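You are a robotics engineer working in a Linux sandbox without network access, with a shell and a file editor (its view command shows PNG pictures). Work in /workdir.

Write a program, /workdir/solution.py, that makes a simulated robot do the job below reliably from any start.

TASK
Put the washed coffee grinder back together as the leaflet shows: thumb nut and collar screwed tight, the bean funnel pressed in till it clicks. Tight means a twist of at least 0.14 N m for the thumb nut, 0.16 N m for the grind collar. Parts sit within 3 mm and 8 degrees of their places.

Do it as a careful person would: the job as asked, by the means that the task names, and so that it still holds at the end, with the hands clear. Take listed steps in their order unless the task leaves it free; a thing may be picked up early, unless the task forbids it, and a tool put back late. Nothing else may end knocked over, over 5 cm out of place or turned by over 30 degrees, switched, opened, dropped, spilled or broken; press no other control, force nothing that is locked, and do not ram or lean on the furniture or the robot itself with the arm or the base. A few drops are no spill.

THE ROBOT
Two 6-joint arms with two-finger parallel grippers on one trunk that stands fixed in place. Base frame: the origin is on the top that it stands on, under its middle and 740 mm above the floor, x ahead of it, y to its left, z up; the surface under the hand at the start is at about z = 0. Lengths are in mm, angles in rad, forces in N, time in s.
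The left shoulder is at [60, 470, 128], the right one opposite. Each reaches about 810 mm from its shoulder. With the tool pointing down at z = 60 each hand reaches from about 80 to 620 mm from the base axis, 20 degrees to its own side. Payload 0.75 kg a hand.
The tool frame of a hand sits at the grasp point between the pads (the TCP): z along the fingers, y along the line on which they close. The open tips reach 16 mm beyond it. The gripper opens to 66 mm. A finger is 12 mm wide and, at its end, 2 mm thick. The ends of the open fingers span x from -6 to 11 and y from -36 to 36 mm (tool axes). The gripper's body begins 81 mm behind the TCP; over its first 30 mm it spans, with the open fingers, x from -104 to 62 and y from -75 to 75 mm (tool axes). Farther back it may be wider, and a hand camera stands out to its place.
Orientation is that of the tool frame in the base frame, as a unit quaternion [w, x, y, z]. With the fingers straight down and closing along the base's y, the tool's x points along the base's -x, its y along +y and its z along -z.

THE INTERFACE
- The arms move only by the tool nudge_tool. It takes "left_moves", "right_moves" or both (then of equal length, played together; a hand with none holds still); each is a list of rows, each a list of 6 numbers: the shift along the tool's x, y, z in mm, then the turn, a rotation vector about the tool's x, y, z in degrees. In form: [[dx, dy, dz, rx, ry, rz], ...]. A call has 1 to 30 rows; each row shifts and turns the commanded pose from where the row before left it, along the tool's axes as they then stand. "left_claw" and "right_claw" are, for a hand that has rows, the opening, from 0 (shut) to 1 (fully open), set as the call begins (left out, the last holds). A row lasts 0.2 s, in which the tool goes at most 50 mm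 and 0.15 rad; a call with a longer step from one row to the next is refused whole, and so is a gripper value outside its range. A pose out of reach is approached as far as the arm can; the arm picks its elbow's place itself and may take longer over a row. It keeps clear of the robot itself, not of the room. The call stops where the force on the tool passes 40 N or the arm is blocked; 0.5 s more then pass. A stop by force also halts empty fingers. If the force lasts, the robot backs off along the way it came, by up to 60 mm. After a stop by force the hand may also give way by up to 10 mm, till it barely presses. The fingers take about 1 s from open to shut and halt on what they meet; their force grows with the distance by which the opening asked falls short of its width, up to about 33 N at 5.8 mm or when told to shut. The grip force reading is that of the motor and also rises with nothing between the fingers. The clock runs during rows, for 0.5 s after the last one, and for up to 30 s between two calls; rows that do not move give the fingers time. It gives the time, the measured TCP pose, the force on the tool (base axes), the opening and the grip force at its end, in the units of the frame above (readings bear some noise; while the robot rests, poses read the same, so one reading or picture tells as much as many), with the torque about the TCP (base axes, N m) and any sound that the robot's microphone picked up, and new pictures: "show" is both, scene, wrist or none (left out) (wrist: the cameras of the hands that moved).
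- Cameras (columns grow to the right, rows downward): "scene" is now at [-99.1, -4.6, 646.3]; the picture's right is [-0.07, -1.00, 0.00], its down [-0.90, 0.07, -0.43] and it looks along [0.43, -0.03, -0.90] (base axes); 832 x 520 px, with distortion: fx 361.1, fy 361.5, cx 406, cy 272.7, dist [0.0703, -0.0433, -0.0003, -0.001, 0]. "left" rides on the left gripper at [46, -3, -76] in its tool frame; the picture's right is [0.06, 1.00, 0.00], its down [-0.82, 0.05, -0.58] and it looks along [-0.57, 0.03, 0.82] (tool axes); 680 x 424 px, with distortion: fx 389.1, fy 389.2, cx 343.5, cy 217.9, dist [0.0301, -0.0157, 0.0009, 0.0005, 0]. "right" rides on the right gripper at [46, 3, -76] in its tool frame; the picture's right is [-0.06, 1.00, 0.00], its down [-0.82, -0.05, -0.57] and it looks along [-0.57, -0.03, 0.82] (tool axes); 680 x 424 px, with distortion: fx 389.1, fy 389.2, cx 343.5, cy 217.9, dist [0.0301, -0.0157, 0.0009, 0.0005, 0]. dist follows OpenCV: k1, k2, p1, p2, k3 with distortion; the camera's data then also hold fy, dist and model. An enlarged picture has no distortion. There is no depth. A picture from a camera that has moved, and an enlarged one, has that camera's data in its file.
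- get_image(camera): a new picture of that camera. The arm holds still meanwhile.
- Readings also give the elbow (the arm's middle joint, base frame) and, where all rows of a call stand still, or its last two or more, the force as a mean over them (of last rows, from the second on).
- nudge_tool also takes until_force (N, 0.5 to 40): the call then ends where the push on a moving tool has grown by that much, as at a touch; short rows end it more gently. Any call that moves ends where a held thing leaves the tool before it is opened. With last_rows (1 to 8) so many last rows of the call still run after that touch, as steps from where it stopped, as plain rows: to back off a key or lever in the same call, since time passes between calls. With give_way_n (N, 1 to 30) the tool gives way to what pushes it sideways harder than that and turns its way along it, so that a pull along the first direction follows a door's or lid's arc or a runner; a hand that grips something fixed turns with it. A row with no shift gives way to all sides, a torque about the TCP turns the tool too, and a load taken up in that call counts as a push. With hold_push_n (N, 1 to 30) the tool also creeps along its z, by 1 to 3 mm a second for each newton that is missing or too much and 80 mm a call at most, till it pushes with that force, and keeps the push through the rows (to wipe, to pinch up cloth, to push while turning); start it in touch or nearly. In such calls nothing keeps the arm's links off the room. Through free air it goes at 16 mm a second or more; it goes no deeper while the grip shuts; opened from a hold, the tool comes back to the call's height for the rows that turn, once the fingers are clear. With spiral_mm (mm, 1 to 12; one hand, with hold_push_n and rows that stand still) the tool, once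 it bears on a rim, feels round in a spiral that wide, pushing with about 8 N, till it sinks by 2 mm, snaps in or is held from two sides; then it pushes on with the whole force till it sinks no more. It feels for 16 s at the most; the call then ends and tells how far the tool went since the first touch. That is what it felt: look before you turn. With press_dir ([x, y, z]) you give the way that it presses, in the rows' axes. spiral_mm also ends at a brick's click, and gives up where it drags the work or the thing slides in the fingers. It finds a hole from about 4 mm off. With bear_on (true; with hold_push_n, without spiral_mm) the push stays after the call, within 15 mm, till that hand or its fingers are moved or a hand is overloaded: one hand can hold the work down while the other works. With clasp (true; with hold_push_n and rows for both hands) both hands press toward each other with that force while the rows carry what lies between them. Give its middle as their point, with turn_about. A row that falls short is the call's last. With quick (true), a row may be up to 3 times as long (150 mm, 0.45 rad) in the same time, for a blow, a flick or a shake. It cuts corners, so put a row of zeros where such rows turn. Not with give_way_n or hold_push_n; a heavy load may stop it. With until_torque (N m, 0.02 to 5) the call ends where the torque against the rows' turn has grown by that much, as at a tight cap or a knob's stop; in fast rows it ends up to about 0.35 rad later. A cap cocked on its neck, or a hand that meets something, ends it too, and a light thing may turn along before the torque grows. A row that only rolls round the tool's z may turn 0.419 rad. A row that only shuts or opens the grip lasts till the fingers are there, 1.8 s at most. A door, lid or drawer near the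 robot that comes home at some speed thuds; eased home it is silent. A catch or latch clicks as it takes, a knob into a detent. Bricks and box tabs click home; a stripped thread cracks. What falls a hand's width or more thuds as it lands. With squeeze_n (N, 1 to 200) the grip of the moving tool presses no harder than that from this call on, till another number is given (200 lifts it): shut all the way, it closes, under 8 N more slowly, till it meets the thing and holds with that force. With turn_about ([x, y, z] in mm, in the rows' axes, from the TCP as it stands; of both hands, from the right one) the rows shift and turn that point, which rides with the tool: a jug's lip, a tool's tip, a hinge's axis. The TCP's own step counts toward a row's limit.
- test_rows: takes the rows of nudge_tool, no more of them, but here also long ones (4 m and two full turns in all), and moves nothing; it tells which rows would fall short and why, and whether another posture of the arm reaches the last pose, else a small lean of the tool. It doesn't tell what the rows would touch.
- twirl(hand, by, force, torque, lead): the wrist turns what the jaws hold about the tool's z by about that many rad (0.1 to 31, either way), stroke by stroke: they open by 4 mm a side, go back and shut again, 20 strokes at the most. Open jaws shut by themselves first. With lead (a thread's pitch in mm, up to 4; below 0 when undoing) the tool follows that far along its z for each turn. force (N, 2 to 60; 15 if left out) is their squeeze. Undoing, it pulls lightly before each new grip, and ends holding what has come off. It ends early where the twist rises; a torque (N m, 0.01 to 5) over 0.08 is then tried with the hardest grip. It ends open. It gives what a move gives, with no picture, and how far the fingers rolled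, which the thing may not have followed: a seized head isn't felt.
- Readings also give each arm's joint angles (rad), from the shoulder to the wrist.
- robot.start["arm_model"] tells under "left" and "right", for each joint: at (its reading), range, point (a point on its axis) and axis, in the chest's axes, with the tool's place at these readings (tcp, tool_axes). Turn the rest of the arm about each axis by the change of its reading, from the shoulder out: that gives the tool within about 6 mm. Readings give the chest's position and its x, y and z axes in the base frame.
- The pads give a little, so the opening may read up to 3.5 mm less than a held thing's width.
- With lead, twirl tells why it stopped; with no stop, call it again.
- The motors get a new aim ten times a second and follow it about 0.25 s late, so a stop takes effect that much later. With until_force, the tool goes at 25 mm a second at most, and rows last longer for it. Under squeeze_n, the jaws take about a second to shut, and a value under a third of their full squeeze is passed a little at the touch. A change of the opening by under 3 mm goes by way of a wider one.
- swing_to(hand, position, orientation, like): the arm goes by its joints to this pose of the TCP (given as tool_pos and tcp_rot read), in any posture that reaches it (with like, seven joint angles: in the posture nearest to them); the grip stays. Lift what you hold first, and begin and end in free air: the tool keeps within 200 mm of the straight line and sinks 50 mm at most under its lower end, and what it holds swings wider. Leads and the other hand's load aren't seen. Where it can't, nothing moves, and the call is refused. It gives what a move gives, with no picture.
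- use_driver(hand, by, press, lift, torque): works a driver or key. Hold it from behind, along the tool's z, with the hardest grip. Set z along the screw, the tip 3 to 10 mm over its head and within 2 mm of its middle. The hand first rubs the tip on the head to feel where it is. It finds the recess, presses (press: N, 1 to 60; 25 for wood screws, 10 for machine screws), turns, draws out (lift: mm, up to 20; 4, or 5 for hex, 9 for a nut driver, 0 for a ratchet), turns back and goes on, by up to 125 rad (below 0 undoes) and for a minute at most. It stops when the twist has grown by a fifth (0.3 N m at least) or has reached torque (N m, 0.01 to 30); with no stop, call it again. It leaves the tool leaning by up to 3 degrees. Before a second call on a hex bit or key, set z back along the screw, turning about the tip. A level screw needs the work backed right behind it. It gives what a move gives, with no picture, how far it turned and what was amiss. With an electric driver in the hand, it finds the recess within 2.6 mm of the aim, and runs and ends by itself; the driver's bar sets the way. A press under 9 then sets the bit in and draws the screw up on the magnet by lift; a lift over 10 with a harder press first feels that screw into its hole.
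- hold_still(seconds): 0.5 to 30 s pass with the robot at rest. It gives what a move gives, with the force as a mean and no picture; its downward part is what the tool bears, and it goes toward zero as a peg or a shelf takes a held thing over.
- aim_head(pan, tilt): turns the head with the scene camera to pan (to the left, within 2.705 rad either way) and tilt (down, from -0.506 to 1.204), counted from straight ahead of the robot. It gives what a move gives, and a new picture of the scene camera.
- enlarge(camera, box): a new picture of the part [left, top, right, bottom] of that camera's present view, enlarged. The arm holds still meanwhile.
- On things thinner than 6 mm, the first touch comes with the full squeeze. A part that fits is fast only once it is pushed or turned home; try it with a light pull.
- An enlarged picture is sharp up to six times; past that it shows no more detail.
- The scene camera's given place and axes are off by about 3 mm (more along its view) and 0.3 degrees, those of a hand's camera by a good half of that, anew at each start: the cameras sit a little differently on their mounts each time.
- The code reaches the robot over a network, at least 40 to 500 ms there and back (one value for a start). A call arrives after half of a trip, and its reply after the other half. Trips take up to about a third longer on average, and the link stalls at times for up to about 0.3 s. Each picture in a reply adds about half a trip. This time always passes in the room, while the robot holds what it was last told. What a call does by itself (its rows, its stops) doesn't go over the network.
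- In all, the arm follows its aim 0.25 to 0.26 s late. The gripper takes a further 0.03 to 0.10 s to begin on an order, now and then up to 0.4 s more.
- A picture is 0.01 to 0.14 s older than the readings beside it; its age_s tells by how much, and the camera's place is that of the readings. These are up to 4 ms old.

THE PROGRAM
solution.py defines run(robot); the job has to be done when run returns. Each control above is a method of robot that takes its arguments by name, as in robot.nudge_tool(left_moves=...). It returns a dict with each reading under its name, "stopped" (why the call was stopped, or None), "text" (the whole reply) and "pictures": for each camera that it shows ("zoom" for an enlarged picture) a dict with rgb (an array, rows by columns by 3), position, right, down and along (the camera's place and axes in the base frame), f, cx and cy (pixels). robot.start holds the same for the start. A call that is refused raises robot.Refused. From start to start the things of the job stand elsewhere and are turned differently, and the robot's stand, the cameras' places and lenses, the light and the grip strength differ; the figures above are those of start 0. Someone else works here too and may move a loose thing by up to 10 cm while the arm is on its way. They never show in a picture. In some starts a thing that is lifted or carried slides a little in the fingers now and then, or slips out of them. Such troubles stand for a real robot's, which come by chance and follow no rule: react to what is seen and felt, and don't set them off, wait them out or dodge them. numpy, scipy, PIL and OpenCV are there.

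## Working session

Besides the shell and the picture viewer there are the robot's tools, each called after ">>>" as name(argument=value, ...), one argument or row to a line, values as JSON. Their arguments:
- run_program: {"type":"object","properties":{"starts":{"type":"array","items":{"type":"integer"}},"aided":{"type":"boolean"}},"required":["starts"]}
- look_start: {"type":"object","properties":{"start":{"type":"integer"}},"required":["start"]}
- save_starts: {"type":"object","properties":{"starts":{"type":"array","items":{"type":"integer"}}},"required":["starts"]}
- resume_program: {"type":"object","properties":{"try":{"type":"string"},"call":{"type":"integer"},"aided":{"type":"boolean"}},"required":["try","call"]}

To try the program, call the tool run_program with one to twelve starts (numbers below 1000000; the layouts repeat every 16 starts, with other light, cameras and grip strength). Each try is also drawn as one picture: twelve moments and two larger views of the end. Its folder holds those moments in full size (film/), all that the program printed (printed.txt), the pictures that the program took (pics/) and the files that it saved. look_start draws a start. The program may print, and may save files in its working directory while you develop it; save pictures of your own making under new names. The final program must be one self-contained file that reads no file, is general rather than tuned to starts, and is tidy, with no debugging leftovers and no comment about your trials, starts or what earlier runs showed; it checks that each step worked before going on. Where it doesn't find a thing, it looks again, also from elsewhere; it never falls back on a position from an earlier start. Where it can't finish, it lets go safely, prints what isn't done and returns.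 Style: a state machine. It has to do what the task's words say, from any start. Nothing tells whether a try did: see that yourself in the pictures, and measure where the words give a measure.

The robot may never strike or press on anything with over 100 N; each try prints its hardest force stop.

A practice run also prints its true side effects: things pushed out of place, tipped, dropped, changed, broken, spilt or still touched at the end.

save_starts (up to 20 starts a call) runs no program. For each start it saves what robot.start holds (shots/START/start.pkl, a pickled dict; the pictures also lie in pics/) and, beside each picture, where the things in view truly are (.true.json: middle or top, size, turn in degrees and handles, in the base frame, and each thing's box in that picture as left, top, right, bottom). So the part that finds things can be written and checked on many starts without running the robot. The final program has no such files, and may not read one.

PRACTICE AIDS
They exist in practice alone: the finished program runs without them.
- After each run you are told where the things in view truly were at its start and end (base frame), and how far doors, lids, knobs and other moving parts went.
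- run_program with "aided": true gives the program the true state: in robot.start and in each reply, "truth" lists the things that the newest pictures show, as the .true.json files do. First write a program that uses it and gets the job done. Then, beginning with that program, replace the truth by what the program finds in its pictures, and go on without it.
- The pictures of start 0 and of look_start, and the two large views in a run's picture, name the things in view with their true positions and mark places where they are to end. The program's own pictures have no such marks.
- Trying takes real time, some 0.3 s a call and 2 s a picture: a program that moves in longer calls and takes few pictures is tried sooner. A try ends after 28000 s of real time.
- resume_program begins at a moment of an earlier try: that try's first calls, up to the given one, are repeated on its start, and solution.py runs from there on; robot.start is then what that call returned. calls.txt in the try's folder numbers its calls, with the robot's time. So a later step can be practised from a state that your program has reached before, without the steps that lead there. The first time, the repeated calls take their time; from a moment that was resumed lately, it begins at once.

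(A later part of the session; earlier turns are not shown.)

```bash
cd /workdir && cat src/g_rig.py src/h_plan.py
```

```text
# ---------------------------------------------------------------- moving and looking

STILL = [0.0] * 6
HAND_BOXES = [((-32, 32), (-75, 75), (-104, -80)), ((-106, -58), (-23, 23), (-140, -90)),
              ((-62, 25), (-28, 28), (-215, -100)), ((34, 62), (-12, 12), (-102, -72))]
LEVEL = np.array([1, 1, 0.0]), np.array([0, 0, 1.0])


class Trouble(Exception):
    """A step did not go as planned."""


def rod(a, b, radius):
    """A square bar from a to b."""
    side = unit(np.cross(b - a, (0.01, 0.02, 1)))
    up = unit(np.cross(side, b - a))
    corners = np.array([side + up, side - up, -side - up, up - side]) * radius
    return Block(a + corners, b + corners, drawn=False)


class Rig:
    """The robot, and the belief about where its hands and the things truly are."""

    def __init__(self, robot):
        self.robot, self.reply = robot, robot.start
        self.arms = [Arm(side, robot.start) for side in ("left", "right")]
        self.belief = Belief()
        self.carrier = {}
        self.latched = False
        self.lenses = {arm: View(robot.start["pictures"][arm.side]) for arm in self.arms}
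        self.overview = View(robot.start["pictures"]["scene"])
        self.belief.put("scene", np.eye(4), spread([2.5, 2.5, 4], 0.35))
        for arm in self.arms:
            place = arm.jacobian(np.array([1, 0.2, 1.2, 0, 1.6, 0]))[:3] / 7
            self.belief.put(arm.side, np.zeros(6), inv(np.diag(OFFSET_SPREAD ** -2) + place.T @ place))
            mount = inv(arm.forward(arm.joints)) @ self.lenses[arm].pose
            self.belief.put((arm.side, "camera"), mount, spread(2.0, 0.22))

    def call(self, control, **arguments):
        reply = getattr(self.robot, control)(**arguments)
        if "left_tool_pos" in reply:
            self.reply = reply
            for sound in re.findall("snap|click|pop", str(reply.get("heard"))):
                self.latched = sound != "pop"
            for arm in self.arms:
                before = arm.joints
                arm.read(reply)
                self.belief.loosen(arm.side, np.diag(OFFSET_DRIFT ** 2) * norm(arm.joints - before))
        return reply

    # Poses in the room, as believed.

    def tool(self, arm, q=None):
        return arm.forward((arm.joints if q is None else q) + self.belief[arm.side])

    def joints_for(self, arm, tool):
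        return arm.inverse(tool) - self.belief[arm.side]

    def where(self, thing):
        carrier = self.carrier[thing]
        if carrier is None:
            return self.belief[thing]
        return (self.tool(carrier) if isinstance(carrier, Arm) else self.where(carrier)) @ self.belief[thing]

    def note(self, thing, at, cov, carrier=None):
        self.carrier[thing] = carrier
        self.belief.put(thing, at, cov)

    def forget(self, thing):
        self.carrier.pop(thing, None)

    def hand_over(self, thing, carrier, cov):
        """From now on a thing moves with an arm, with another thing, or (None) not at all."""
        def measure():
            if carrier is None:
                return self.where(thing)
            return inv(self.tool(carrier) if isinstance(carrier, Arm) else self.where(carrier)) @ self.where(thing)

        self.belief.derive(thing, measure, cov)
        self.carrier[thing] = carrier

    def in_hand(self, thing):
        return isinstance(self.carrier.get(thing), Arm)

    def held(self, arm):
        return next((thing for thing, carrier in self.carrier.items() if carrier is arm), None)

    # Moving.

    def drive(self, arm, path, pace=45, free=True, **options):
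        """Plays a path of joint angles; False if the robot stopped or fell short of it."""
        start = arm.joints
        rows = arm.rows(arm.lead(path), pace) + [STILL] * (2 if "show" in options else 1)
        while rows:
            now, rows = rows[:30], rows[30:]
            given = {k: v for k, v in options.items() if k != "show" or not rows}
            reply = self.call("nudge_tool", **{arm.side + "_moves": now}, **given)
            if reply["stopped"] or any("out of reach" in key for key in reply):
                arm.aim, arm.slid = arm.joints, arm.joints + arm.sag
                return False
        if free:
            trust = np.clip(0.35 + 2 * np.abs(arm.joints - start).max(), 0, 0.8)
            arm.sag = arm.sag + trust * (arm.slid - arm.joints - arm.sag)
        return True

    def straight(self, arm, goal, start=None):
        """Joint angles along the straight line of the tool to a pose."""
        start = self.tool(arm) if start is None else start
        step = to_twist(inv(start) @ goal)
        count = int(max(norm(step[:3]) / 12, norm(step[3:]) / 0.1)) + 1
        shares = np.r_[min(0.5, 1.5 / (norm(step[:3]) + 1e-6)), np.arange(1, count + 1) / count]
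        return [self.joints_for(arm, start @ from_twist(step * share)) for share in shares]

    def slide(self, arm, goal, pace=12, **options):
        return self.drive(arm, self.straight(arm, goal), pace, **options)

    def settle(self, arm, goal, point=(0, 0, 0), level=0.5, height=1.2, tries=5, pace=12):
        """Moves until a point of the tool is where the pose `goal` has it."""
        for attempt in range(tries + 1):
            miss = apply(self.tool(arm), point) - apply(goal, point)
            turn = norm(to_twist(inv(goal) @ self.tool(arm))[3:])
            if norm(miss[:2]) < level and abs(miss[2]) < height and turn < 0.8 * DEG:
                break
            if attempt < tries and not self.slide(arm, goal, pace):
                raise Trouble("the arm was stopped")
        return norm(miss[:2])

    def roll(self, arm, angle, pace=0.4, **options):
        """Turns only the last joint, to an angle; False if the robot stopped before it."""
        by, kept = arm.sign * (angle - arm.aim[5]), arm.aim[:5]
        count = int(abs(by) / pace) + 1
        rows = [[0, 0, 0, 0, 0, by / count / DEG]] * count + [STILL] * 2
        stopped = self.call("nudge_tool", **{arm.side + "_moves": rows}, **options)["stopped"]
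        if stopped:
            arm.aim = arm.joints
            self.call("nudge_tool", **{arm.side + "_moves": arm.rows([np.r_[kept, arm.joints[5]]], 12)})
        else:
            arm.aim = np.r_[kept, angle]
        arm.slid = np.r_[arm.slid[:5], arm.joints[5] + arm.sag[5]]
        return not stopped

    def twist(self, arm):
        """The twist with which the hand turns something clockwise."""
        return -arm.forward(arm.joints)[:3, 2] @ self.reply[arm.side + "_moment"]

    def set_gap(self, arm, gap, squeeze=200):
        self.call("nudge_tool", squeeze_n=squeeze, **{
            arm.side + "_moves": [STILL], arm.side + "_claw": float(np.clip(gap / FULL_GAP, 0, 1))})

    # Looking.

    def hand_view(self, arm):
        picture = self.call("nudge_tool", show="wrist", **{arm.side + "_moves": [STILL]})["pictures"][arm.side]
        view, q = View(picture), arm.joints
        view.camera = lambda: self.tool(arm, q) @ self.belief[arm.side, "camera"]
        view.cover = lambda: Group((finger_cover(arm.gap), self.tool(arm, q)))
        self.belief.loosen(arm.side, np.eye(6) * 3e-4 ** 2)
        return view

    def scene_view(self, picture):
        view = View(picture)
        given = view.pose
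        view.camera = lambda: given @ self.belief["scene"]
        view.cover = lambda: Group(*[self.arm_cover(arm) for arm in self.arms], POLE)
        return view

    def aim_head(self, pan, tilt):
        self.overview = self.scene_view(self.call("aim_head", pan=pan, tilt=tilt)["pictures"]["scene"])
        return self.overview

    def enlarge(self, middle, width):
        size = np.array([self.overview.width, self.overview.height])
        half = size * width / size[0] / 2
        middle = np.clip(middle, half, size - half)
        window = np.round(np.r_[middle - half, middle + half]).astype(int).tolist()
        return self.call("enlarge", camera="scene", box=window)["pictures"]["zoom"]

    def close_view(self, point):
        """An enlarged picture of the scene around a point."""
        return self.scene_view(self.enlarge(self.overview.project(point), self.overview.width / 4))

    def wide_view(self, points, zoom=2.5):
        """One sharp picture of the scene around many points, put together from enlarged ones."""
        over = self.overview
        pixels = over.project(points).clip(0, (over.width, over.height))
        low, span = pixels.min(0), np.ptp(pixels, axis=0)
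        width = 1.06 * max(span[0] / 3, span[1] / 2 * over.width / over.height)
        tiles = [self.enlarge(low + span * (u, v), width) for u in (1 / 6, 1 / 2, 5 / 6) for v in (1 / 4, 3 / 4)]
        focal, (cx, cy) = zoom * over.focal[0], zoom * (over.centre - low)
        canvas = np.empty((*(zoom * span[::-1]).astype(int), 3), np.uint8)
        canvas[:] = np.median(tiles[3]["rgb"], (0, 1))
        for tile in tiles:
            scale = focal / tile["f"]
            warp = np.array([[scale, 0, cx - scale * tile["cx"]], [0, scale, cy - scale * tile["cy"]]])
            cv2.warpAffine(np.ascontiguousarray(tile["rgb"]), warp, canvas.shape[1::-1], canvas,
                           borderMode=cv2.BORDER_TRANSPARENT)
        return self.scene_view({**tiles[0], "rgb": canvas, "f": focal, "cx": cx, "cy": cy})

    def arm_cover(self, arm):
        elbow, tool = arm.links(arm.joints + self.belief[arm.side])
        hand = Group(finger_cover(arm.gap), *[box(*b, drawn=False) for b in HAND_BOXES])
        return Group((hand, tool), rod(arm.shoulder, elbow, 45),
                     rod(elbow, apply(tool, (0, 0, -HAND_LENGTH)), 40),
                     (Group(post(105, 0, 25), post(70, 0, 130)), shift(*arm.shoulder[:2], 0)))

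    def prepare(self, view, without=()):
        """Puts a view where it is believed to be, with all that may hide things in it."""
        view.pose = view.camera()
        view.blockers = [view.cover()] + [Group((thing.shape, self.where(thing)))
                                          for thing in self.carrier if thing not in without]

    def fit(self, view, shape, place, slack=0.0, turns=(0,)):
        """Fits a shape near the pose that `place` gives."""
        def measure():
            return inv(view.camera()) @ place()

        cov = self.belief.scatter(measure) + spread(0.15, 0.1) + slack
        fit = search(view, shape, place(), cov, turns=turns)
        fit.learn = lambda: self.belief.learn(measure, inv(view.pose) @ fit.pose, cov, fit.cov)
        return fit

    def match(self, view, shape, place, least):
        """Fits a shape, and learns from it if it is there."""
        fit = self.fit(view, shape, place)
        if fit.holds(least):
            fit.learn()
        return fit.holds(least)

    def locate(self, view, thing, least=0.4):
        self.prepare(view, [thing])
        return self.match(view, thing.shape, lambda: self.where(thing), least)

    def follow(self, view, thing, play, least=0.4):
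        """Like locate, for a thing that may have moved by as much as the covariance `play`."""
        self.prepare(view, [thing])
        near, far = (self.fit(view, thing.shape, lambda: self.where(thing), slack) for slack in (0.0, play))
        if far.holds(least) and far.support > near.support + 0.05:
            self.belief.loosen(thing, play)
            near = far
        if near.holds(least):
            near.learn()
        return near.holds(least)

    def is_gone(self, view, thing):
        """Whether a view should show a thing well, and does not."""
        self.prepare(view, [thing])
        fit = self.fit(view, thing.shape, lambda: self.where(thing))
        return fit.count >= 40 and not fit.holds(0.35)

    def read_turn(self, view, part):
        """Learns how a round part with a key is turned; False if the view does not tell."""
        self.prepare(view, [part])
        turn, margin = likeliest_turn(view, part.shape, self.where(part), part.period)
        if margin > 3 and abs(turn) > 4 * DEG:
            self.belief.derive(part, lambda: self.belief[part] @ rot_z(turn), spread(0.3, [0, 0, 3]))
            self.locate(view, part, 0.25)
        return margin > 3

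    def check_camera(self, arm, view):
        """Learns from the empty fingers how the camera sits on the hand."""
        view.pose, view.blockers = view.camera(), []
        return self.match(view, make_fingers(arm.gap), lambda: self.tool(arm), 0.45)


# ---------------------------------------------------------------- choosing grips and ways

FINGERTIP = np.array([(-1.3, 0, 15.5), (8.6, 0, 15.5)])
FINGER = np.array([[(-1.3, 0, 15.5), (8.6, 0, 15.5), (8.6, 2, 15.5), (-1.3, 2, 15.5)],
                   [(-15.3, 3.6, -25), (16.5, 4.3, -25), (16.7, 19.2, -25), (-15.3, 19.2, -25)],
                   [(-30, 5, -62), (30, 5, -62), (30, 29, -62), (-30, 29, -62)]])
PAD = (3.6, 0, 11)
POLE = Group(post(55, 0, 35), rod(np.zeros(3), np.array([-130.0, 0, 600]), 28))
ARM_BASE = Group(post(105, 0, 25), post(75, 0, 150))


def grid_points(xs, ys, zs, pitch):
    axes = [np.linspace(a, b, int((b - a) / pitch) + 2) if b > a else [a] for a, b in (xs, ys, zs)]
    return np.stack(np.meshgrid(*axes), -1).reshape(-1, 3)


@functools.lru_cache(256)
def hand_points(gap, above=15.5):
    """Points all over a hand with its fingers `gap` apart, from `above` on its z upward."""
    finger = np.vstack([np.linspace(a, b, 5).reshape(-1, 3) for a, b in zip(FINGER, FINGER[1:])])
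    finger = finger[finger[:, 2] <= above] + (0, gap / 2, 0)
    rail, *rest = [grid_points(*b, pitch) for b, pitch in zip(HAND_BOXES, (22, 26, 45, 30))]
    rail[:, 0] *= np.interp(np.abs(rail[:, 1]), (20, 75), (1, 0.65))
    return np.vstack([rail, *rest, finger, finger * (1, -1, 1)])


def part_points(part):
    rim = part.radius * np.c_[np.cos(TURNS[::2]), np.sin(TURNS[::2]), np.zeros(12)]
    return np.vstack([rim, rim + (0, 0, part.height), rim / 2])


def raised(at, by):
    return shift(0, 0, by) @ at


def about(point, turn):
    """A rotation, given as a vector, about a point."""
    return shift(*point) @ from_twist(np.r_[0, 0, 0, turn]) @ shift(*np.negative(point))


def cheapest(options):
    return sorted((option for option in options if option[0] < np.inf), key=lambda option: option[0])


class Grip:
    """The tool's pose in a part's frame.

    It leans about the line on which the fingers close.  Where room is short it also stands
    askew to the part, which then squares itself up between the closing fingers.
    """

    def __init__(self, part, hold, turn, lean, skew):
        self.hold, self.lean, self.skew = hold, lean, np.array([skew[0], 0, skew[1]])
        self.opening = min(FULL_GAP, hold.width + 2 * part.spare + 50 * norm(skew))
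        self.rise = part.height - hold.tips + 10
        tool = downward(turn, lean)
        x, y, _ = apply(rot_z(turn), (*hold.spot, 0)) - apply(tool, PAD)
        self.square = shift(x, y, hold.tips - apply(tool, FINGERTIP)[:, 2].min()) @ tool
        self.pose = self.square @ about(PAD, self.skew)
        self.cost = 2.5 * lean ** 2 + 0.5 * (lean < 0) + 4 * norm(skew)


def all_grips(part):
    return [Grip(part, hold, turn, lean, skew) for hold in part.holds for turn in hold.turns
            for lean in hold.leans for skew in hold.skews]


class Room:
    """What an arm has to keep clear of."""

    def __init__(self, rig, arm, without=()):
        self.rig, self.arm = rig, arm
        self.solids = [(thing.hull, inv(rig.where(thing)), thing.radius) for thing in rig.carrier
                       if thing not in without and not rig.in_hand(thing)]
        self.solids += [(POLE, np.eye(4), 170)] + [(ARM_BASE, shift(*-a.shoulder[:2], 0), 110)
                                                   for a in rig.arms]
        self.wall = max([620] + [rig.where(t)[0, 3] + min(t.radius, 100) + 20 for t in rig.carrier])

    def distances(self, points, most=60.0):
        found = np.minimum(most, self.wall - points[:, 0])
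        for hull, back, radius in self.solids:
            local = apply(back, points)
            near = np.hypot(local[:, 0], local[:, 1]) < radius + most
            if near.any():
                found[near] = np.minimum(found[near], hull.distance(local[near]))
        return found

    def clearance(self, postures, points, floor=0.0):
        """The least room, over some joint angles, for the forearm and points that ride on the tool."""
        cloud = []
        for q in postures:
            elbow, tool = self.arm.links(q + self.rig.belief[self.arm.side])
            forearm = np.linspace(apply(tool, (0, 0, -HAND_LENGTH)), elbow, 8)[:6] - (0, 0, 35)
            cloud += [apply(tool, points), forearm]
        cloud = np.vstack(cloud)
        return min(self.distances(cloud).min(), cloud[:, 2].min() - floor)

    def strain(self, q):
        """How awkward a posture is for the arm; infinite out of its range."""
        wrist = apply(self.arm.forward(q), (0, 0, -HAND_LENGTH)) - self.arm.shoulder
        if not in_range(q) or norm(wrist[:2]) < 140:
            return np.inf
        edge = np.minimum(q - JOINT_LOW, JOINT_HIGH - q).clip(None, 0.3) / 0.3
        return 0.5 * q[3] ** 2 + 0.04 * q[5] ** 2 + ((1 - edge) ** 2).sum()

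    def cost(self, tools, points, wanted=25):
        """How awkward and tight the worst of some tool poses is."""
        postures = [self.rig.joints_for(self.arm, tool) for tool in tools]
        if not all(map(in_range, postures)):
            return np.inf
        room = self.clearance(postures, points, floor=-wanted)
        tight = 3 * max(0, 1 - room / wanted) ** 2 + 0.5 * max(0, 10 - room) if room > 3 else np.inf
        return max(map(self.strain, postures)) + tight

    def way_to(self, goal, points):
        """Joint angles to pass on the way to `goal`, well clear of everything; None if none."""
        start = self.arm.joints

        def clear(a, b):
            count = int(np.abs(b - a) @ [500, 500, 400, 250, 250, 100] / 22) + 2
            return self.clearance(np.linspace(a, b, count), points)

        ends = [min(30, clear(q, q) - 2) for q in (start, goal)]
        if clear(start, goal) >= min(ends):
            return [goal]
        rng, best = np.random.default_rng(0), (-np.inf, None)
        for attempt in range(120):
            bold = 0.15 + attempt / 150
            vias = [start + share * (goal - start) + bold * rng.normal([0, -0.7, 0.1, 0, 0.2, 0],
                                                                       [0.3, 0.5, 0.7, 0, 0.5, 0])
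                    for share in sorted(rng.uniform([0, 0.5], [0.5, 1]))]
            if max(map(self.strain, vias)) == np.inf:
                continue
            room = np.inf
            for a, b, need in zip([start, *vias], [*vias, goal], (ends[0], 30, ends[1])):
                room = min(room, clear(a, b) - need)
                if room < best[0]:
                    break
            if room > best[0]:
                best = room, [*vias, goal]
            if room >= 0:
                break
        return best[1] if best[0] > -min(12, min(ends) / 2) else None

    def viewpoints(self, spots, distance, near=None):
        """Tool poses from which the hand's camera sees some spots, cheapest first: (cost, pose)."""
        arm, middle, options = self.arm, spots.mean(0), []
        lens, points = self.rig.lenses[arm], hand_points(FULL_GAP)
        lens.blockers = [Group(*[(hull, inv(back)) for hull, back, _ in self.solids])]
        for swing in np.arange(-4, 5) * 0.3:
            for lean in np.array([-24, -12, 0, 12, 24]) * DEG:
                for away in distance * np.array([1, 1.3, 1.7]):
                    tool = downward(arm.heading(middle) + swing, lean)
                    camera = tool @ self.rig.belief[arm.side, "camera"]
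                    move = shift(*(middle - apply(camera, (0, -0.15 * away, away))))
                    cost = self.cost([move @ tool], points, wanted=45) + away / distance + lean ** 2
                    if cost < np.inf:
                        lens.pose = move @ camera
                        cost += 5 * (1 - lens.sees(spots).mean())
                        if near is not None:
                            cost += 0.5 * norm(to_twist(inv(near) @ tool)[3:])
                        options.append((cost, move @ tool))
        return cheapest(options)


def take_cost(room, grip, at):
    return room.cost([at @ grip.pose, raised(at @ grip.pose, grip.rise)], hand_points(grip.opening))


def seat_options(room, part, grip_pose, width):
    """Ways to hold a part over its seat, cheapest first: (cost, the part's turn)."""
    body, points = room.rig.where(BODY), hand_points(min(FULL_GAP, width + 8), above=-20)
    turns = np.arange(0, 2 * PI - 0.01, part.period) if part.period else TURNS
    return cheapest((room.cost([body @ part.seat_at(z, turn) @ grip_pose
                                for z in (part.release, part.approach)], points, wanted=15), turn)
                    for turn in turns)


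def rest_options(room, grip, spot):
    """Ways to hold a part on a spot of the table, cheapest first: (cost, the part's pose)."""
    facing = room.arm.heading(spot[:3, 3]) - np.arctan2(-grip.square[0, 1], grip.square[1, 1])
    poses = [spot @ rot_z(facing + turn) for turn in np.arange(-3, 4) * PI / 6]
    return cheapest((room.cost([at @ grip.square, raised(at @ grip.square, grip.rise)],
                               hand_points(grip.opening)), at) for at in poses)


class Planner:
    """Chooses how one part gets to its seat: at once, or by way of a handier spot."""

    def __init__(self, rig, part):
        self.rig, self.part, self.grips = rig, part, all_grips(part)
        self.rooms = {arm: Room(rig, arm, [part]) for arm in rig.arms}
        self.seatings = {}

    def takes(self, at):
        """Ways to take the part where it stands at a pose, cheapest first: (cost, arm, grip)."""
        return cheapest((take_cost(room, grip, at) + grip.cost, arm, grip)
                        for arm, room in self.rooms.items() for grip in self.grips)

    def seat_cost(self, arm, grip):
        period = self.part.period
        key = arm, grip.hold, grip.lean, period and round(yaw_of(grip.square @ rot_x(PI)) % period, 2)
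        if key not in self.seatings:
            options = grip.hold.seats and seat_options(self.rooms[arm], self.part, grip.square, grip.hold.width)
            self.seatings[key] = options[0][0] if options else np.inf
        return self.seatings[key]

    def direct(self, at):
        return cheapest((cost + self.seat_cost(arm, grip), arm, grip, None) for cost, arm, grip in self.takes(at))

    def free_spots(self):
        room, points = self.rooms[self.rig.arms[0]], part_points(self.part)
        spots = [shift(x, y, 0) for x in range(110, 480, 40) for y in range(-280, 281, 40)]
        return [spot for spot in spots if room.distances(apply(spot, points)).min() > 32]

    def relays(self, at):
        takes = {}
        for take in self.takes(at):
            takes.setdefault((take[1], take[2].hold, take[2].lean), take)
        lasts = cheapest((self.seat_cost(arm, grip) + grip.cost, arm, grip)
                         for arm in self.rig.arms for grip in self.grips)
        legs, keyed = [], self.part.period == 2 * PI
        for _, placer, last in lasts[:1]:
            for spot in self.free_spots():
                for second, _ in rest_options(self.rooms[placer], last, spot)[:1]:
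                    firsts = ([(cost + more, arm, grip, rest)
                               for more, rest in rest_options(self.rooms[arm], grip, spot)[:7 if keyed else 1]]
                              for cost, arm, grip in takes.values())
                    legs += [(leg[0] + second, leg) for leg in next(filter(None, firsts), [])]
        return cheapest((then[0] + first / 2, arm, grip, rest)
                        for _, (first, arm, grip, rest) in cheapest(legs)[:30 if keyed else 6]
                        for then in self.direct(rest)[:1])

    def options(self, relay_cost):
        """All the ways, cheapest first: (cost, arm, grip, resting pose or None)."""
        at = self.rig.where(self.part)
        options = self.direct(at)
        if not options or options[0][0] > relay_cost:
            options += [(cost + relay_cost, *rest) for cost, *rest in self.relays(at)]
        return cheapest(options)
```

```bash
cd /workdir && cat src/j_job.py
```

```text
# ---------------------------------------------------------------- the job

HEAD_POSES = [(0, 0.97), (0.3, 0.85), (-0.3, 0.85)]
MOST_TROUBLES = 6
MOST_LOOKS = 12
ROLL_LIMIT = 2.85
TWIST_MARGIN = 0.1


class Job:
    """The state machine: every state is a method that returns the next one."""

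    def __init__(self, robot):
        self.rig = Rig(robot)
        self.todo = list(PARTS)
        self.arm = self.rig.arms[0]
        self.uncalibrated = list(self.rig.arms)
        self.grip = self.rest = self.places = self.tightened = None
        self.surveyed = False
        self.troubles = self.attempts = self.looks = 0
        self.turn = self.screwed = 0.0

    @property
    def part(self):
        return self.todo[0]

    def run(self):
        state = self.choose
        while state:
            try:
                state = state()
            except (Trouble, self.rig.robot.Refused) as trouble:
                print("Trouble:", trouble)
                self.troubles += 1
                state = self.recover if self.troubles < MOST_TROUBLES + 3 else None
        if self.todo:
            print("Not done:", ", ".join(part.name for part in self.todo))
        else:
            print("The grinder is put together.")

    # Ways through the room.

    def within_reach(self, arm, tool):
        """The pose, leaning about the fingertips as far as the arm needs it to."""
        heading = arm.heading(tool[:3, 3])
        for lean in np.arange(0, 45) * DEG:
            leaning = about(apply(tool, (0, 0, 11)), lean * np.array([np.sin(heading), -np.cos(heading), 0])) @ tool
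            if in_range(self.rig.joints_for(arm, leaning)):
                return leaning
        raise Trouble("a pose is out of reach")

    def travel(self, arm, tool):
        rig, load = self.rig, self.rig.held(arm)
        points = hand_points(round(arm.gap))
        if load:
            points = np.vstack([points, apply(rig.belief[load], part_points(load))])
        way = Room(rig, arm).way_to(rig.joints_for(arm, tool), points)
        if way is None:
            raise Trouble("there is no clear way")
        if not rig.drive(arm, way):
            raise Trouble("the arm was stopped on its way")

    def rise(self, by, pace=12):
        if not self.rig.slide(self.arm, self.within_reach(self.arm, raised(self.rig.tool(self.arm), by)), pace):
            raise Trouble("the arm was stopped as it rose")

    def park(self, arm):
        tool = shift(*arm.shoulder[:2], 0) @ shift(200, -50 * arm.sign, 300) @ downward(-0.2 * arm.sign)
        if norm(self.rig.tool(arm)[:3, 3] - tool[:3, 3]) > 40:
            self.travel(arm, tool)

    def use(self, arm):
        for other in self.rig.arms:
            if other is not arm:
                self.park(other)
        self.arm = arm

    # Finding out where things are.

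    def survey(self):
        """Looks over the whole table with the head's camera."""
        rig = self.rig
        for arm in rig.arms:
            self.park(arm)
        rig.aim_head(*HEAD_POSES[0 if BODY in rig.carrier else self.troubles % len(HEAD_POSES)])
        view = rig.wide_view(TABLE)
        if not (BODY in rig.carrier and rig.locate(view, BODY) or find_body(rig, view)):
            raise Trouble("the grinder is not in sight")
        if not find_leaflet(rig, rig.overview):
            find_leaflet(rig, view)
        for part in self.todo:
            if part in rig.carrier and rig.is_gone(view, part):
                rig.forget(part)
        if self.part not in rig.carrier and not self.uncalibrated:
            find_on_seat(rig, view, self.part)
        find_parts(rig, view, self.missing())
        self.places, self.looks, self.surveyed = places_to_search(rig, view), 0, True
        return self.calibrate

    def missing(self):
        return [part for part in self.todo if part not in self.rig.carrier]

    def calibrate(self):
        """Each hand looks at its fingers and at the grinder, to learn where it truly is."""
        if not self.uncalibrated:
            return self.seek
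        rig, arm = self.rig, self.uncalibrated[0]
        self.use(arm)
        shaft = apply(rig.where(BODY), (SHAFT_X, 0, 260))
        for swing, back, gap in ((0.0, 130, FULL_GAP), (0.7 * arm.sign, 100, 36)):
            if abs(arm.gap - gap) > 3:
                rig.set_gap(arm, gap)
            tool = shift(*shaft) @ rot_z(arm.heading(shaft) - swing) @ shift(-back, 0, 0) @ downward(0)
            beyond = max(0, norm((tool[:3, 3] - arm.shoulder)[:2]) - 490)
            tool = shift(*beyond * unit((arm.shoulder - tool[:3, 3]) * (1, 1, 0))) @ tool
            self.travel(arm, self.within_reach(arm, tool))
            view = rig.hand_view(arm)
            rig.check_camera(arm, view)
            if not rig.locate(view, BODY):
                raise Trouble("the grinder is not where it was seen")
        self.uncalibrated.pop(0)
        return self.calibrate

    def seek(self):
        """Looks with a hand's camera for the parts that the head's camera did not show."""
        rig, places = self.rig, self.places
        if not self.missing() or not len(places) or self.looks == MOST_LOOKS:
            if self.part in self.missing():
                raise Trouble("the " + self.part.name + " is not to be found")
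            return self.choose
        seeds = places[::max(1, len(places) // 300)]
        gaps = norm(places[:, :2] - seeds[:, None, :2], axis=2)
        gaps = gaps[((gaps < 50) @ places[:, 3]).argmax()]
        spots, self.places = places[gaps < 80, :3], places[gaps > 40]
        self.looks += 1
        for _, arm, tool in cheapest((cost, arm, tool) for arm in rig.arms
                                     for cost, tool in Room(rig, arm).viewpoints(spots[::3], 250)[:1])[:1]:
            self.use(arm)
            view = self.look_from(tool, FULL_GAP)
            rig.locate(view, BODY)
            find_parts(rig, view, self.missing())
            rig.prepare(view)
            near = norm(self.places[:, :3] - view.pose[:3, 3], axis=1) < 380
            self.places = self.places[~(near & view.sees(self.places[:, :3]))]
        return self.seek

    def look_from(self, tool, gap):
        rig, arm = self.rig, self.arm
        if abs(arm.gap - gap) > 1:
            rig.set_gap(arm, gap)
        self.travel(arm, tool)
        view = rig.hand_view(arm)
        rig.check_camera(arm, view)
        return view

    # Picking a part up.

    def choose(self):
        if not self.todo or self.troubles >= MOST_TROUBLES:
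            return self.finish
        if not self.surveyed or self.part in self.missing():
            return self.survey
        if self.rig.carrier[self.part] is BODY:
            return self.inspect
        self.plan()
        return self.approach

    def plan(self):
        options = Planner(self.rig, self.part).options(1.2)
        if not options:
            raise Trouble("no hand can take the " + self.part.name)
        _, arm, self.grip, self.rest = options[0]
        self.use(arm)

    def grasp_pose(self, rise=0.0):
        return raised(self.rig.where(self.part) @ self.grip.pose, rise)

    def viewpoint(self, near):
        """A pose from which the hand sees the part; another one after each trouble."""
        spots = apply(self.rig.where(self.part), part_points(self.part))
        options = Room(self.rig, self.arm).viewpoints(spots, 165 + self.part.radius, near)
        if not options:
            raise Trouble("the hand cannot get a view of the " + self.part.name)
        return options[min(2 * self.troubles, len(options) - 1)][1]

    def has_moved(self, view):
        """Finds the part in a hand's view; True if it is not as it was when the grip was chosen."""
        rig, part = self.rig, self.part
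        before = rig.where(part)
        if not rig.follow(view, part, standing(6, 6 if part is CHUTE else 0)):
            rig.forget(part)
            find_parts(rig, view, [part])
            if part not in rig.carrier:
                raise Trouble("the " + part.name + " is not where it was seen")
        if part.period and part is not CHUTE:
            rig.read_turn(view, part)
        change = to_twist(inv(before) @ rig.where(part))
        return norm(change[:3]) > 10 or abs(change[5]) > 5 * DEG

    def approach(self):
        """Looks at the part and its neighbours from close by."""
        rig, arm, part = self.rig, self.arm, self.part
        view = self.look_from(self.viewpoint(self.grasp_pose()), self.grip.opening)
        moved = self.has_moved(view)
        for other in self.todo[1:]:
            if other in rig.carrier and norm((rig.where(other) - rig.where(part))[:3, 3]) < 200:
                if rig.is_gone(view, other):
                    rig.forget(other)
                    find_parts(rig, view, [other])
                    moved = True
                    if other not in rig.carrier:
                        raise Trouble("the " + other.name + " is not where it was seen")
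        if moved:
            self.plan()
        return self.hover if self.arm is arm else self.approach

    def hover(self):
        """Brings the open fingers over the part, and looks once more."""
        if self.has_moved(self.look_from(self.grasp_pose(self.grip.rise), self.grip.opening)):
            self.attempts += 1
            if self.attempts > 4:
                raise Trouble("the " + self.part.name + " is seen differently each time")
            return self.choose
        return self.take

    def gripping(self):
        return -4.5 < self.arm.gap - self.grip.hold.width < 2.5

    def take(self):
        rig, arm, part, grip = self.rig, self.arm, self.part, self.grip
        rig.settle(arm, self.grasp_pose(grip.rise - 3), PAD, level=1.2, height=3)
        rig.settle(arm, self.grasp_pose(), PAD, level=1.2, height=0.9)
        rig.set_gap(arm, 0, part.squeeze)
        if not self.gripping():
            raise Trouble("the fingers did not close on the " + part.name)
        rig.hand_over(part, arm, spread([1, 0.7, 0.7], [1, 1.5, 2 if part.period else 0.01], grip.pose))
        squared = about(PAD, 0.7 * grip.skew) @ rig.belief[part]
        centred = inv(about(PAD, 0.3 * grip.skew)) @ inv(grip.square)
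        rig.belief.values[part] = shift(0, centred[1, 3] - squared[1, 3], 0) @ squared
        self.rise(30, pace=15)
        self.sight_part()
        self.attempts = 0
        return self.carry if self.rest is None else self.set_down

    def look_in_hand(self):
        """A view of the held part, and whether it shows how the part lies between the fingers."""
        rig, arm, part = self.rig, self.arm, self.part
        view = rig.hand_view(arm)
        if not self.gripping():
            raise Trouble("the " + part.name + " is not in the hand")
        pads = inv(rig.belief[part]) @ shift(*PAD)
        rig.belief.loosen(part, spread([0.3, 0.1, 0.3], [0.2, 0.5, 0.2], pads))
        play = spread([3, 0.5, 3], [1.5, 8, 1.5], pads) + spread(0, [0, 0, 3 if part.period else 0])
        return view, rig.follow(view, part, play, 0.25)

    def sight_part(self):
        view, seen = self.look_in_hand()
        if not seen:
            raise Trouble("the " + self.part.name + " does not lie right in the hand")
        if self.part.period and self.part is not CHUTE:
            self.rig.read_turn(view, self.part)
        return view

    def set_down(self):
        """Stands the held part on the table."""
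        rig, arm, part = self.rig, self.arm, self.part
        self.travel(arm, self.within_reach(arm, raised(self.rest @ inv(rig.belief[part]), 30)))
        self.look_in_hand()
        rig.settle(arm, raised(self.rest @ inv(rig.belief[part]), 5), level=3, height=2)
        rig.slide(arm, raised(self.rest @ inv(rig.belief[part]), -1.5), pace=4, free=False)
        rig.set_gap(arm, self.grip.opening)
        rig.note(part, upright(rig.where(part)), standing(2, 3 if part.period else 0))
        self.rise(self.grip.rise + 15)
        if not rig.locate(rig.hand_view(arm), part):
            raise Trouble("the " + part.name + " does not stand where it was put")
        return self.choose

    # Putting it in.

    def seat_pose(self, height, x=0.0, y=0.0):
        """The tool's pose that has the held part over its seat at a height, shifted by x and y."""
        rig, part = self.rig, self.part
        return rig.where(BODY) @ shift(x, y, 0) @ part.seat_at(height, self.turn) @ inv(rig.belief[part])

    def on_grinder(self):
        return inv(self.rig.where(BODY)) @ self.rig.where(self.part)

    def height(self):
        return self.on_grinder()[2, 3]

    def aside(self):
        return norm((self.on_grinder() - self.part.seat)[:2, 3])

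    def carry(self):
        rig, arm, part = self.rig, self.arm, self.part
        options = seat_options(Room(rig, arm, [part]), part, inv(rig.belief[part]), self.grip.hold.width)
        if not options:
            raise Trouble("the " + part.name + " cannot be put in as it is held")
        self.turn = options[0][1]
        self.travel(arm, self.seat_pose(part.approach, part.standoff))
        return self.align

    def sight_grinder(self, view):
        """Finds the grinder in a view, also by the parts put in last if it shows too little of itself."""
        seen = False
        for thing in [BODY] + PARTS[:PARTS.index(self.part)][:-3:-1]:
            if not seen or self.doubt() > 0.5:
                seen |= self.rig.locate(view, thing, 0.3)
        return seen

    def doubt(self):
        """How far off sideways the part may be from where it is believed to be over the grinder."""
        return np.sqrt(np.linalg.eigvalsh(self.rig.belief.scatter(self.on_grinder)[:2, :2]).max())

    def sight(self):
        rig = self.rig
        seen = self.sight_grinder(self.sight_part())
        if not seen or self.doubt() > 0.6:
            view = rig.close_view(rig.where(self.part)[:3, 3])
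            seen |= self.sight_grinder(view)
            rig.locate(view, self.part)
        if not seen:
            raise Trouble("the grinder is not where it was seen")

    def align(self):
        rig, arm, part = self.rig, self.arm, self.part
        self.sight()
        rig.settle(arm, self.seat_pose(part.entry + 9, part.standoff), rig.belief[part][:3, 3],
                   level=2, height=3, tries=2, pace=8)
        self.sight()
        rig.settle(arm, self.seat_pose(part.entry + 5), rig.belief[part][:3, 3], level=0.6, height=2.5, tries=8)
        return self.insert

    def lower(self, lowest, rockings):
        """Lowers the held part toward a height, rocking it where it catches; False if it stays stuck."""
        rig, arm = self.rig, self.arm
        height, stalls = self.height(), 0
        while height > lowest + (2.5 if stalls else 1):
            if stalls > rockings:
                return False
            goal = max(lowest - 1 - stalls, height - 7)
            if stalls:
                ring = [(0.7 + 0.8 * stalls) * np.array([np.cos(a), np.sin(a)]) for a in np.arange(12) * PI / 3]
                path = [rig.joints_for(arm, self.seat_pose(goal, *aside)) for aside in ring + [(0, 0)]]
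            else:
                path = rig.straight(arm, self.seat_pose(goal))
            if not rig.drive(arm, path, pace=4, free=False):
                raise Trouble("the arm was stopped")
            before, height = height, self.height()
            stalls = 0 if before - height > 2.5 else stalls + 1
        return True

    def is_in(self):
        """Whether the part has entered its guide, so that it must not be pulled out again."""
        return self.aside() < 5 and self.height() < self.part.release + 3.5

    def insert(self):
        rig, part = self.rig, self.part
        rig.latched &= part is not FUNNEL
        # Rocking the lid could lever the funnel out of its catch.
        lowered = self.lower(part.release, max(0, self.attempts - 1) if part is LID else 3) or self.is_in()
        if part is FUNNEL or lowered and self.needs_click():
            return self.click_in
        return self.let_go if lowered else self.blocked

    def needs_click(self):
        return self.part in (FUNNEL, GUARD, LID) and not self.rig.latched

    def click_in(self):
        """Presses the funnel, a little harder each time, till its catch is heard."""
        rig, arm = self.rig, self.arm
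        for depth in (0, 3, 7, 12, 18):
            if depth:
                rig.slide(arm, self.seat_pose(self.height() - depth), pace=3, free=False)
            if rig.latched:
                return self.let_go
        rig.slide(arm, rig.tool(arm), pace=4, free=False)
        return self.blocked

    def blocked(self):
        self.attempts += 1
        if self.attempts > 3:
            raise Trouble("the " + self.part.name + " does not go in")
        self.rise(max(3, self.part.entry + 8 - self.height()), pace=4)
        self.rig.belief.loosen(self.part, spread(1.5, [3, 3, 3 if self.part.period else 0]))
        return self.align

    def let_go(self):
        rig, arm, part = self.rig, self.arm, self.part
        rig.slide(arm, rig.tool(arm), pace=4, free=False)
        rig.set_gap(arm, self.grip.hold.width + 7)
        height = part.release if part.thread else part.seat[2, 3]
        rig.note(part, part.seat_at(height, self.turn), spread([0.4, 0.4, 1], [1, 1, 2 if part.period else 0]), BODY)
        self.rise(self.grip.rise + 5, pace=8)
        self.attempts = 0
        return self.reach_thread if part.thread else self.check

    # Screwing it tight.

    def rolling_pose(self, rise=0.0):
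        """The tool's pose on the screwed part's axis, as upright as reach allows, wound back for a stroke."""
        rig, arm, part = self.rig, self.arm, self.part
        tips = apply(rig.where(BODY), (SHAFT_X, 0, self.height() + part.thread.tips + rise))
        tool = self.within_reach(arm, shift(*tips) @ downward(arm.heading(tips)) @ shift(0, 0, -15.5))
        return rig.tool(arm, np.r_[rig.joints_for(arm, tool)[:5], -arm.sign * ROLL_LIMIT])

    def reach_thread(self):
        """Brings the nearer hand over the part that sits on its thread."""
        rig, part = self.rig, self.part
        self.use(min(rig.arms, key=lambda arm: norm(arm.shoulder - rig.where(part)[:3, 3])))
        self.grip = Grip(part, part.holds[0], 0, 0, (0, 0))
        view = self.look_from(self.rolling_pose(self.grip.rise), self.grip.opening)
        if not (rig.locate(view, BODY, 0.3) and rig.follow(view, part, spread([0.5, 0.5, 3], [2, 2, 0]), 0.3)):
            raise Trouble("the " + part.name + " is not on its thread")
        rig.settle(self.arm, self.rolling_pose(self.grip.rise - 3), (0, 0, 11), level=1, height=3)
        self.screwed = 0.0
        return self.regrip

    def regrip(self):
        rig, arm, part = self.rig, self.arm, self.part
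        rig.settle(arm, self.rolling_pose(), (0, 0, 11), level=1, height=1.5, tries=4)
        rig.set_gap(arm, 0, part.thread.squeeze)
        if not self.gripping():
            raise Trouble("the fingers did not close on the " + part.name)
        rig.slide(arm, raised(rig.tool(arm), -1 - part.thread.pitch), pace=4, free=False)
        return self.screw

    def screw(self):
        """Turns the part down its thread for what is left of a stroke, then winds the hand back."""
        rig, arm, part = self.rig, self.arm, self.part
        thread, before = part.thread, arm.joints[5]
        ran_free = rig.roll(arm, arm.sign * (ROLL_LIMIT - 0.25), until_torque=thread.tight)
        turns = abs(arm.joints[5] - before) / (2 * PI)
        self.screwed += turns
        rig.belief.values[part] = part.seat_at(max(part.seat[2, 3], self.height() - turns * thread.pitch))
        if self.screwed > (part.release - part.seat[2, 3]) / thread.pitch + 3:
            raise Trouble("the " + part.name + " does not get tight")
        return self.wind_back if ran_free else self.tighten

    def wind_back(self):
        rig, arm = self.rig, self.arm
        rig.set_gap(arm, self.grip.hold.width + 12)
        if not rig.roll(arm, -arm.sign * ROLL_LIMIT):
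            raise Trouble("the hand cannot turn back")
        return self.regrip

    def tighten(self):
        """Turns on slowly, and feels whether the part withstands well over the twist asked for."""
        rig, arm, part = self.rig, self.arm, self.part
        felt = []
        while sum(twist > part.thread.tight + TWIST_MARGIN for twist in felt) < 2:
            if len(felt) == 7:
                self.screwed += 0.1
                return self.screw if arm.sign * arm.joints[5] < ROLL_LIMIT - 0.6 else self.wind_back
            rig.roll(arm, arm.aim[5] + arm.sign * 0.03, pace=0.02)
            felt.append(rig.twist(arm))
        rig.set_gap(arm, self.grip.hold.width + 12)
        rig.note(part, part.seat, spread([0.3, 0.3, 1], [0.7, 0.7, 0]), BODY)
        rig.belief.loosen(BODY, standing(1.5, 1))
        self.rise(self.grip.rise + 5, pace=8)
        self.tightened = part
        return self.check

    # Checking, and putting right.

    def inspect(self):
        """Takes a hand to look at the part that is on the grinder."""
        rig = self.rig
        self.use(min(rig.arms, key=lambda arm: norm(arm.shoulder - rig.where(self.part)[:3, 3])))
        self.look_from(self.viewpoint(None), FULL_GAP)
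        return self.check

    def check(self):
        """Looks whether the part has come to sit in its place."""
        rig, part = self.rig, self.part
        play = spread([2.5, 2.5, 7], [5, 5, 4 if part.period else 0])
        view = rig.hand_view(self.arm)
        if not self.sight_grinder(view):
            view = rig.close_view(rig.where(part)[:3, 3])
            self.sight_grinder(view)
        if not rig.follow(view, part, play, 0.3):
            rig.forget(part)
            raise Trouble("the " + part.name + " is not to be seen in its place")
        if part.thread and self.tightened is not part:
            return self.reach_thread
        if self.needs_click() or self.aside() > 2.5 or abs(self.height() - part.seat[2, 3]) > 2.7 or tilt_of(self.on_grinder()) > 6 * DEG:
            return self.reseat
        print("The", part.name, "is in place.")
        self.todo.pop(0)
        self.troubles = self.attempts = 0
        return self.choose

    def reseat(self):
        raise Trouble("the " + self.part.name + " does not sit right")

    def recover(self):
        """Frees the hand after a trouble, so that the table can be looked over anew."""
        rig, arm = self.rig, self.arm
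        self.surveyed, self.attempts = False, 0
        part = rig.held(arm)
        if part and self.gripping():
            return self.let_go if self.is_in() else self.put_back
        if part:
            rig.forget(part)
        if self.grip and rig.tool(arm)[2, 3] < 330:
            rig.set_gap(arm, max(arm.gap, self.grip.hold.width + 7))
            self.rise(self.grip.rise + 15, pace=8)
        return self.choose

    def put_back(self):
        """Chooses a free spot for the held part."""
        rig, arm, part = self.rig, self.arm, self.part
        if self.aside() < 30:
            self.rise(max(3, part.approach - self.height()), pace=4)
        planner = Planner(rig, part)
        options = cheapest(option for spot in planner.free_spots()
                           for option in rest_options(planner.rooms[arm], self.grip, spot))
        if not options:
            raise Trouble("there is no room to put the " + part.name + " down")
        self.rest = options[0][1]
        return self.set_down

    def finish(self):
        for arm in self.rig.arms:
            self.park(arm)


def run(robot):
    Job(robot).run()
```

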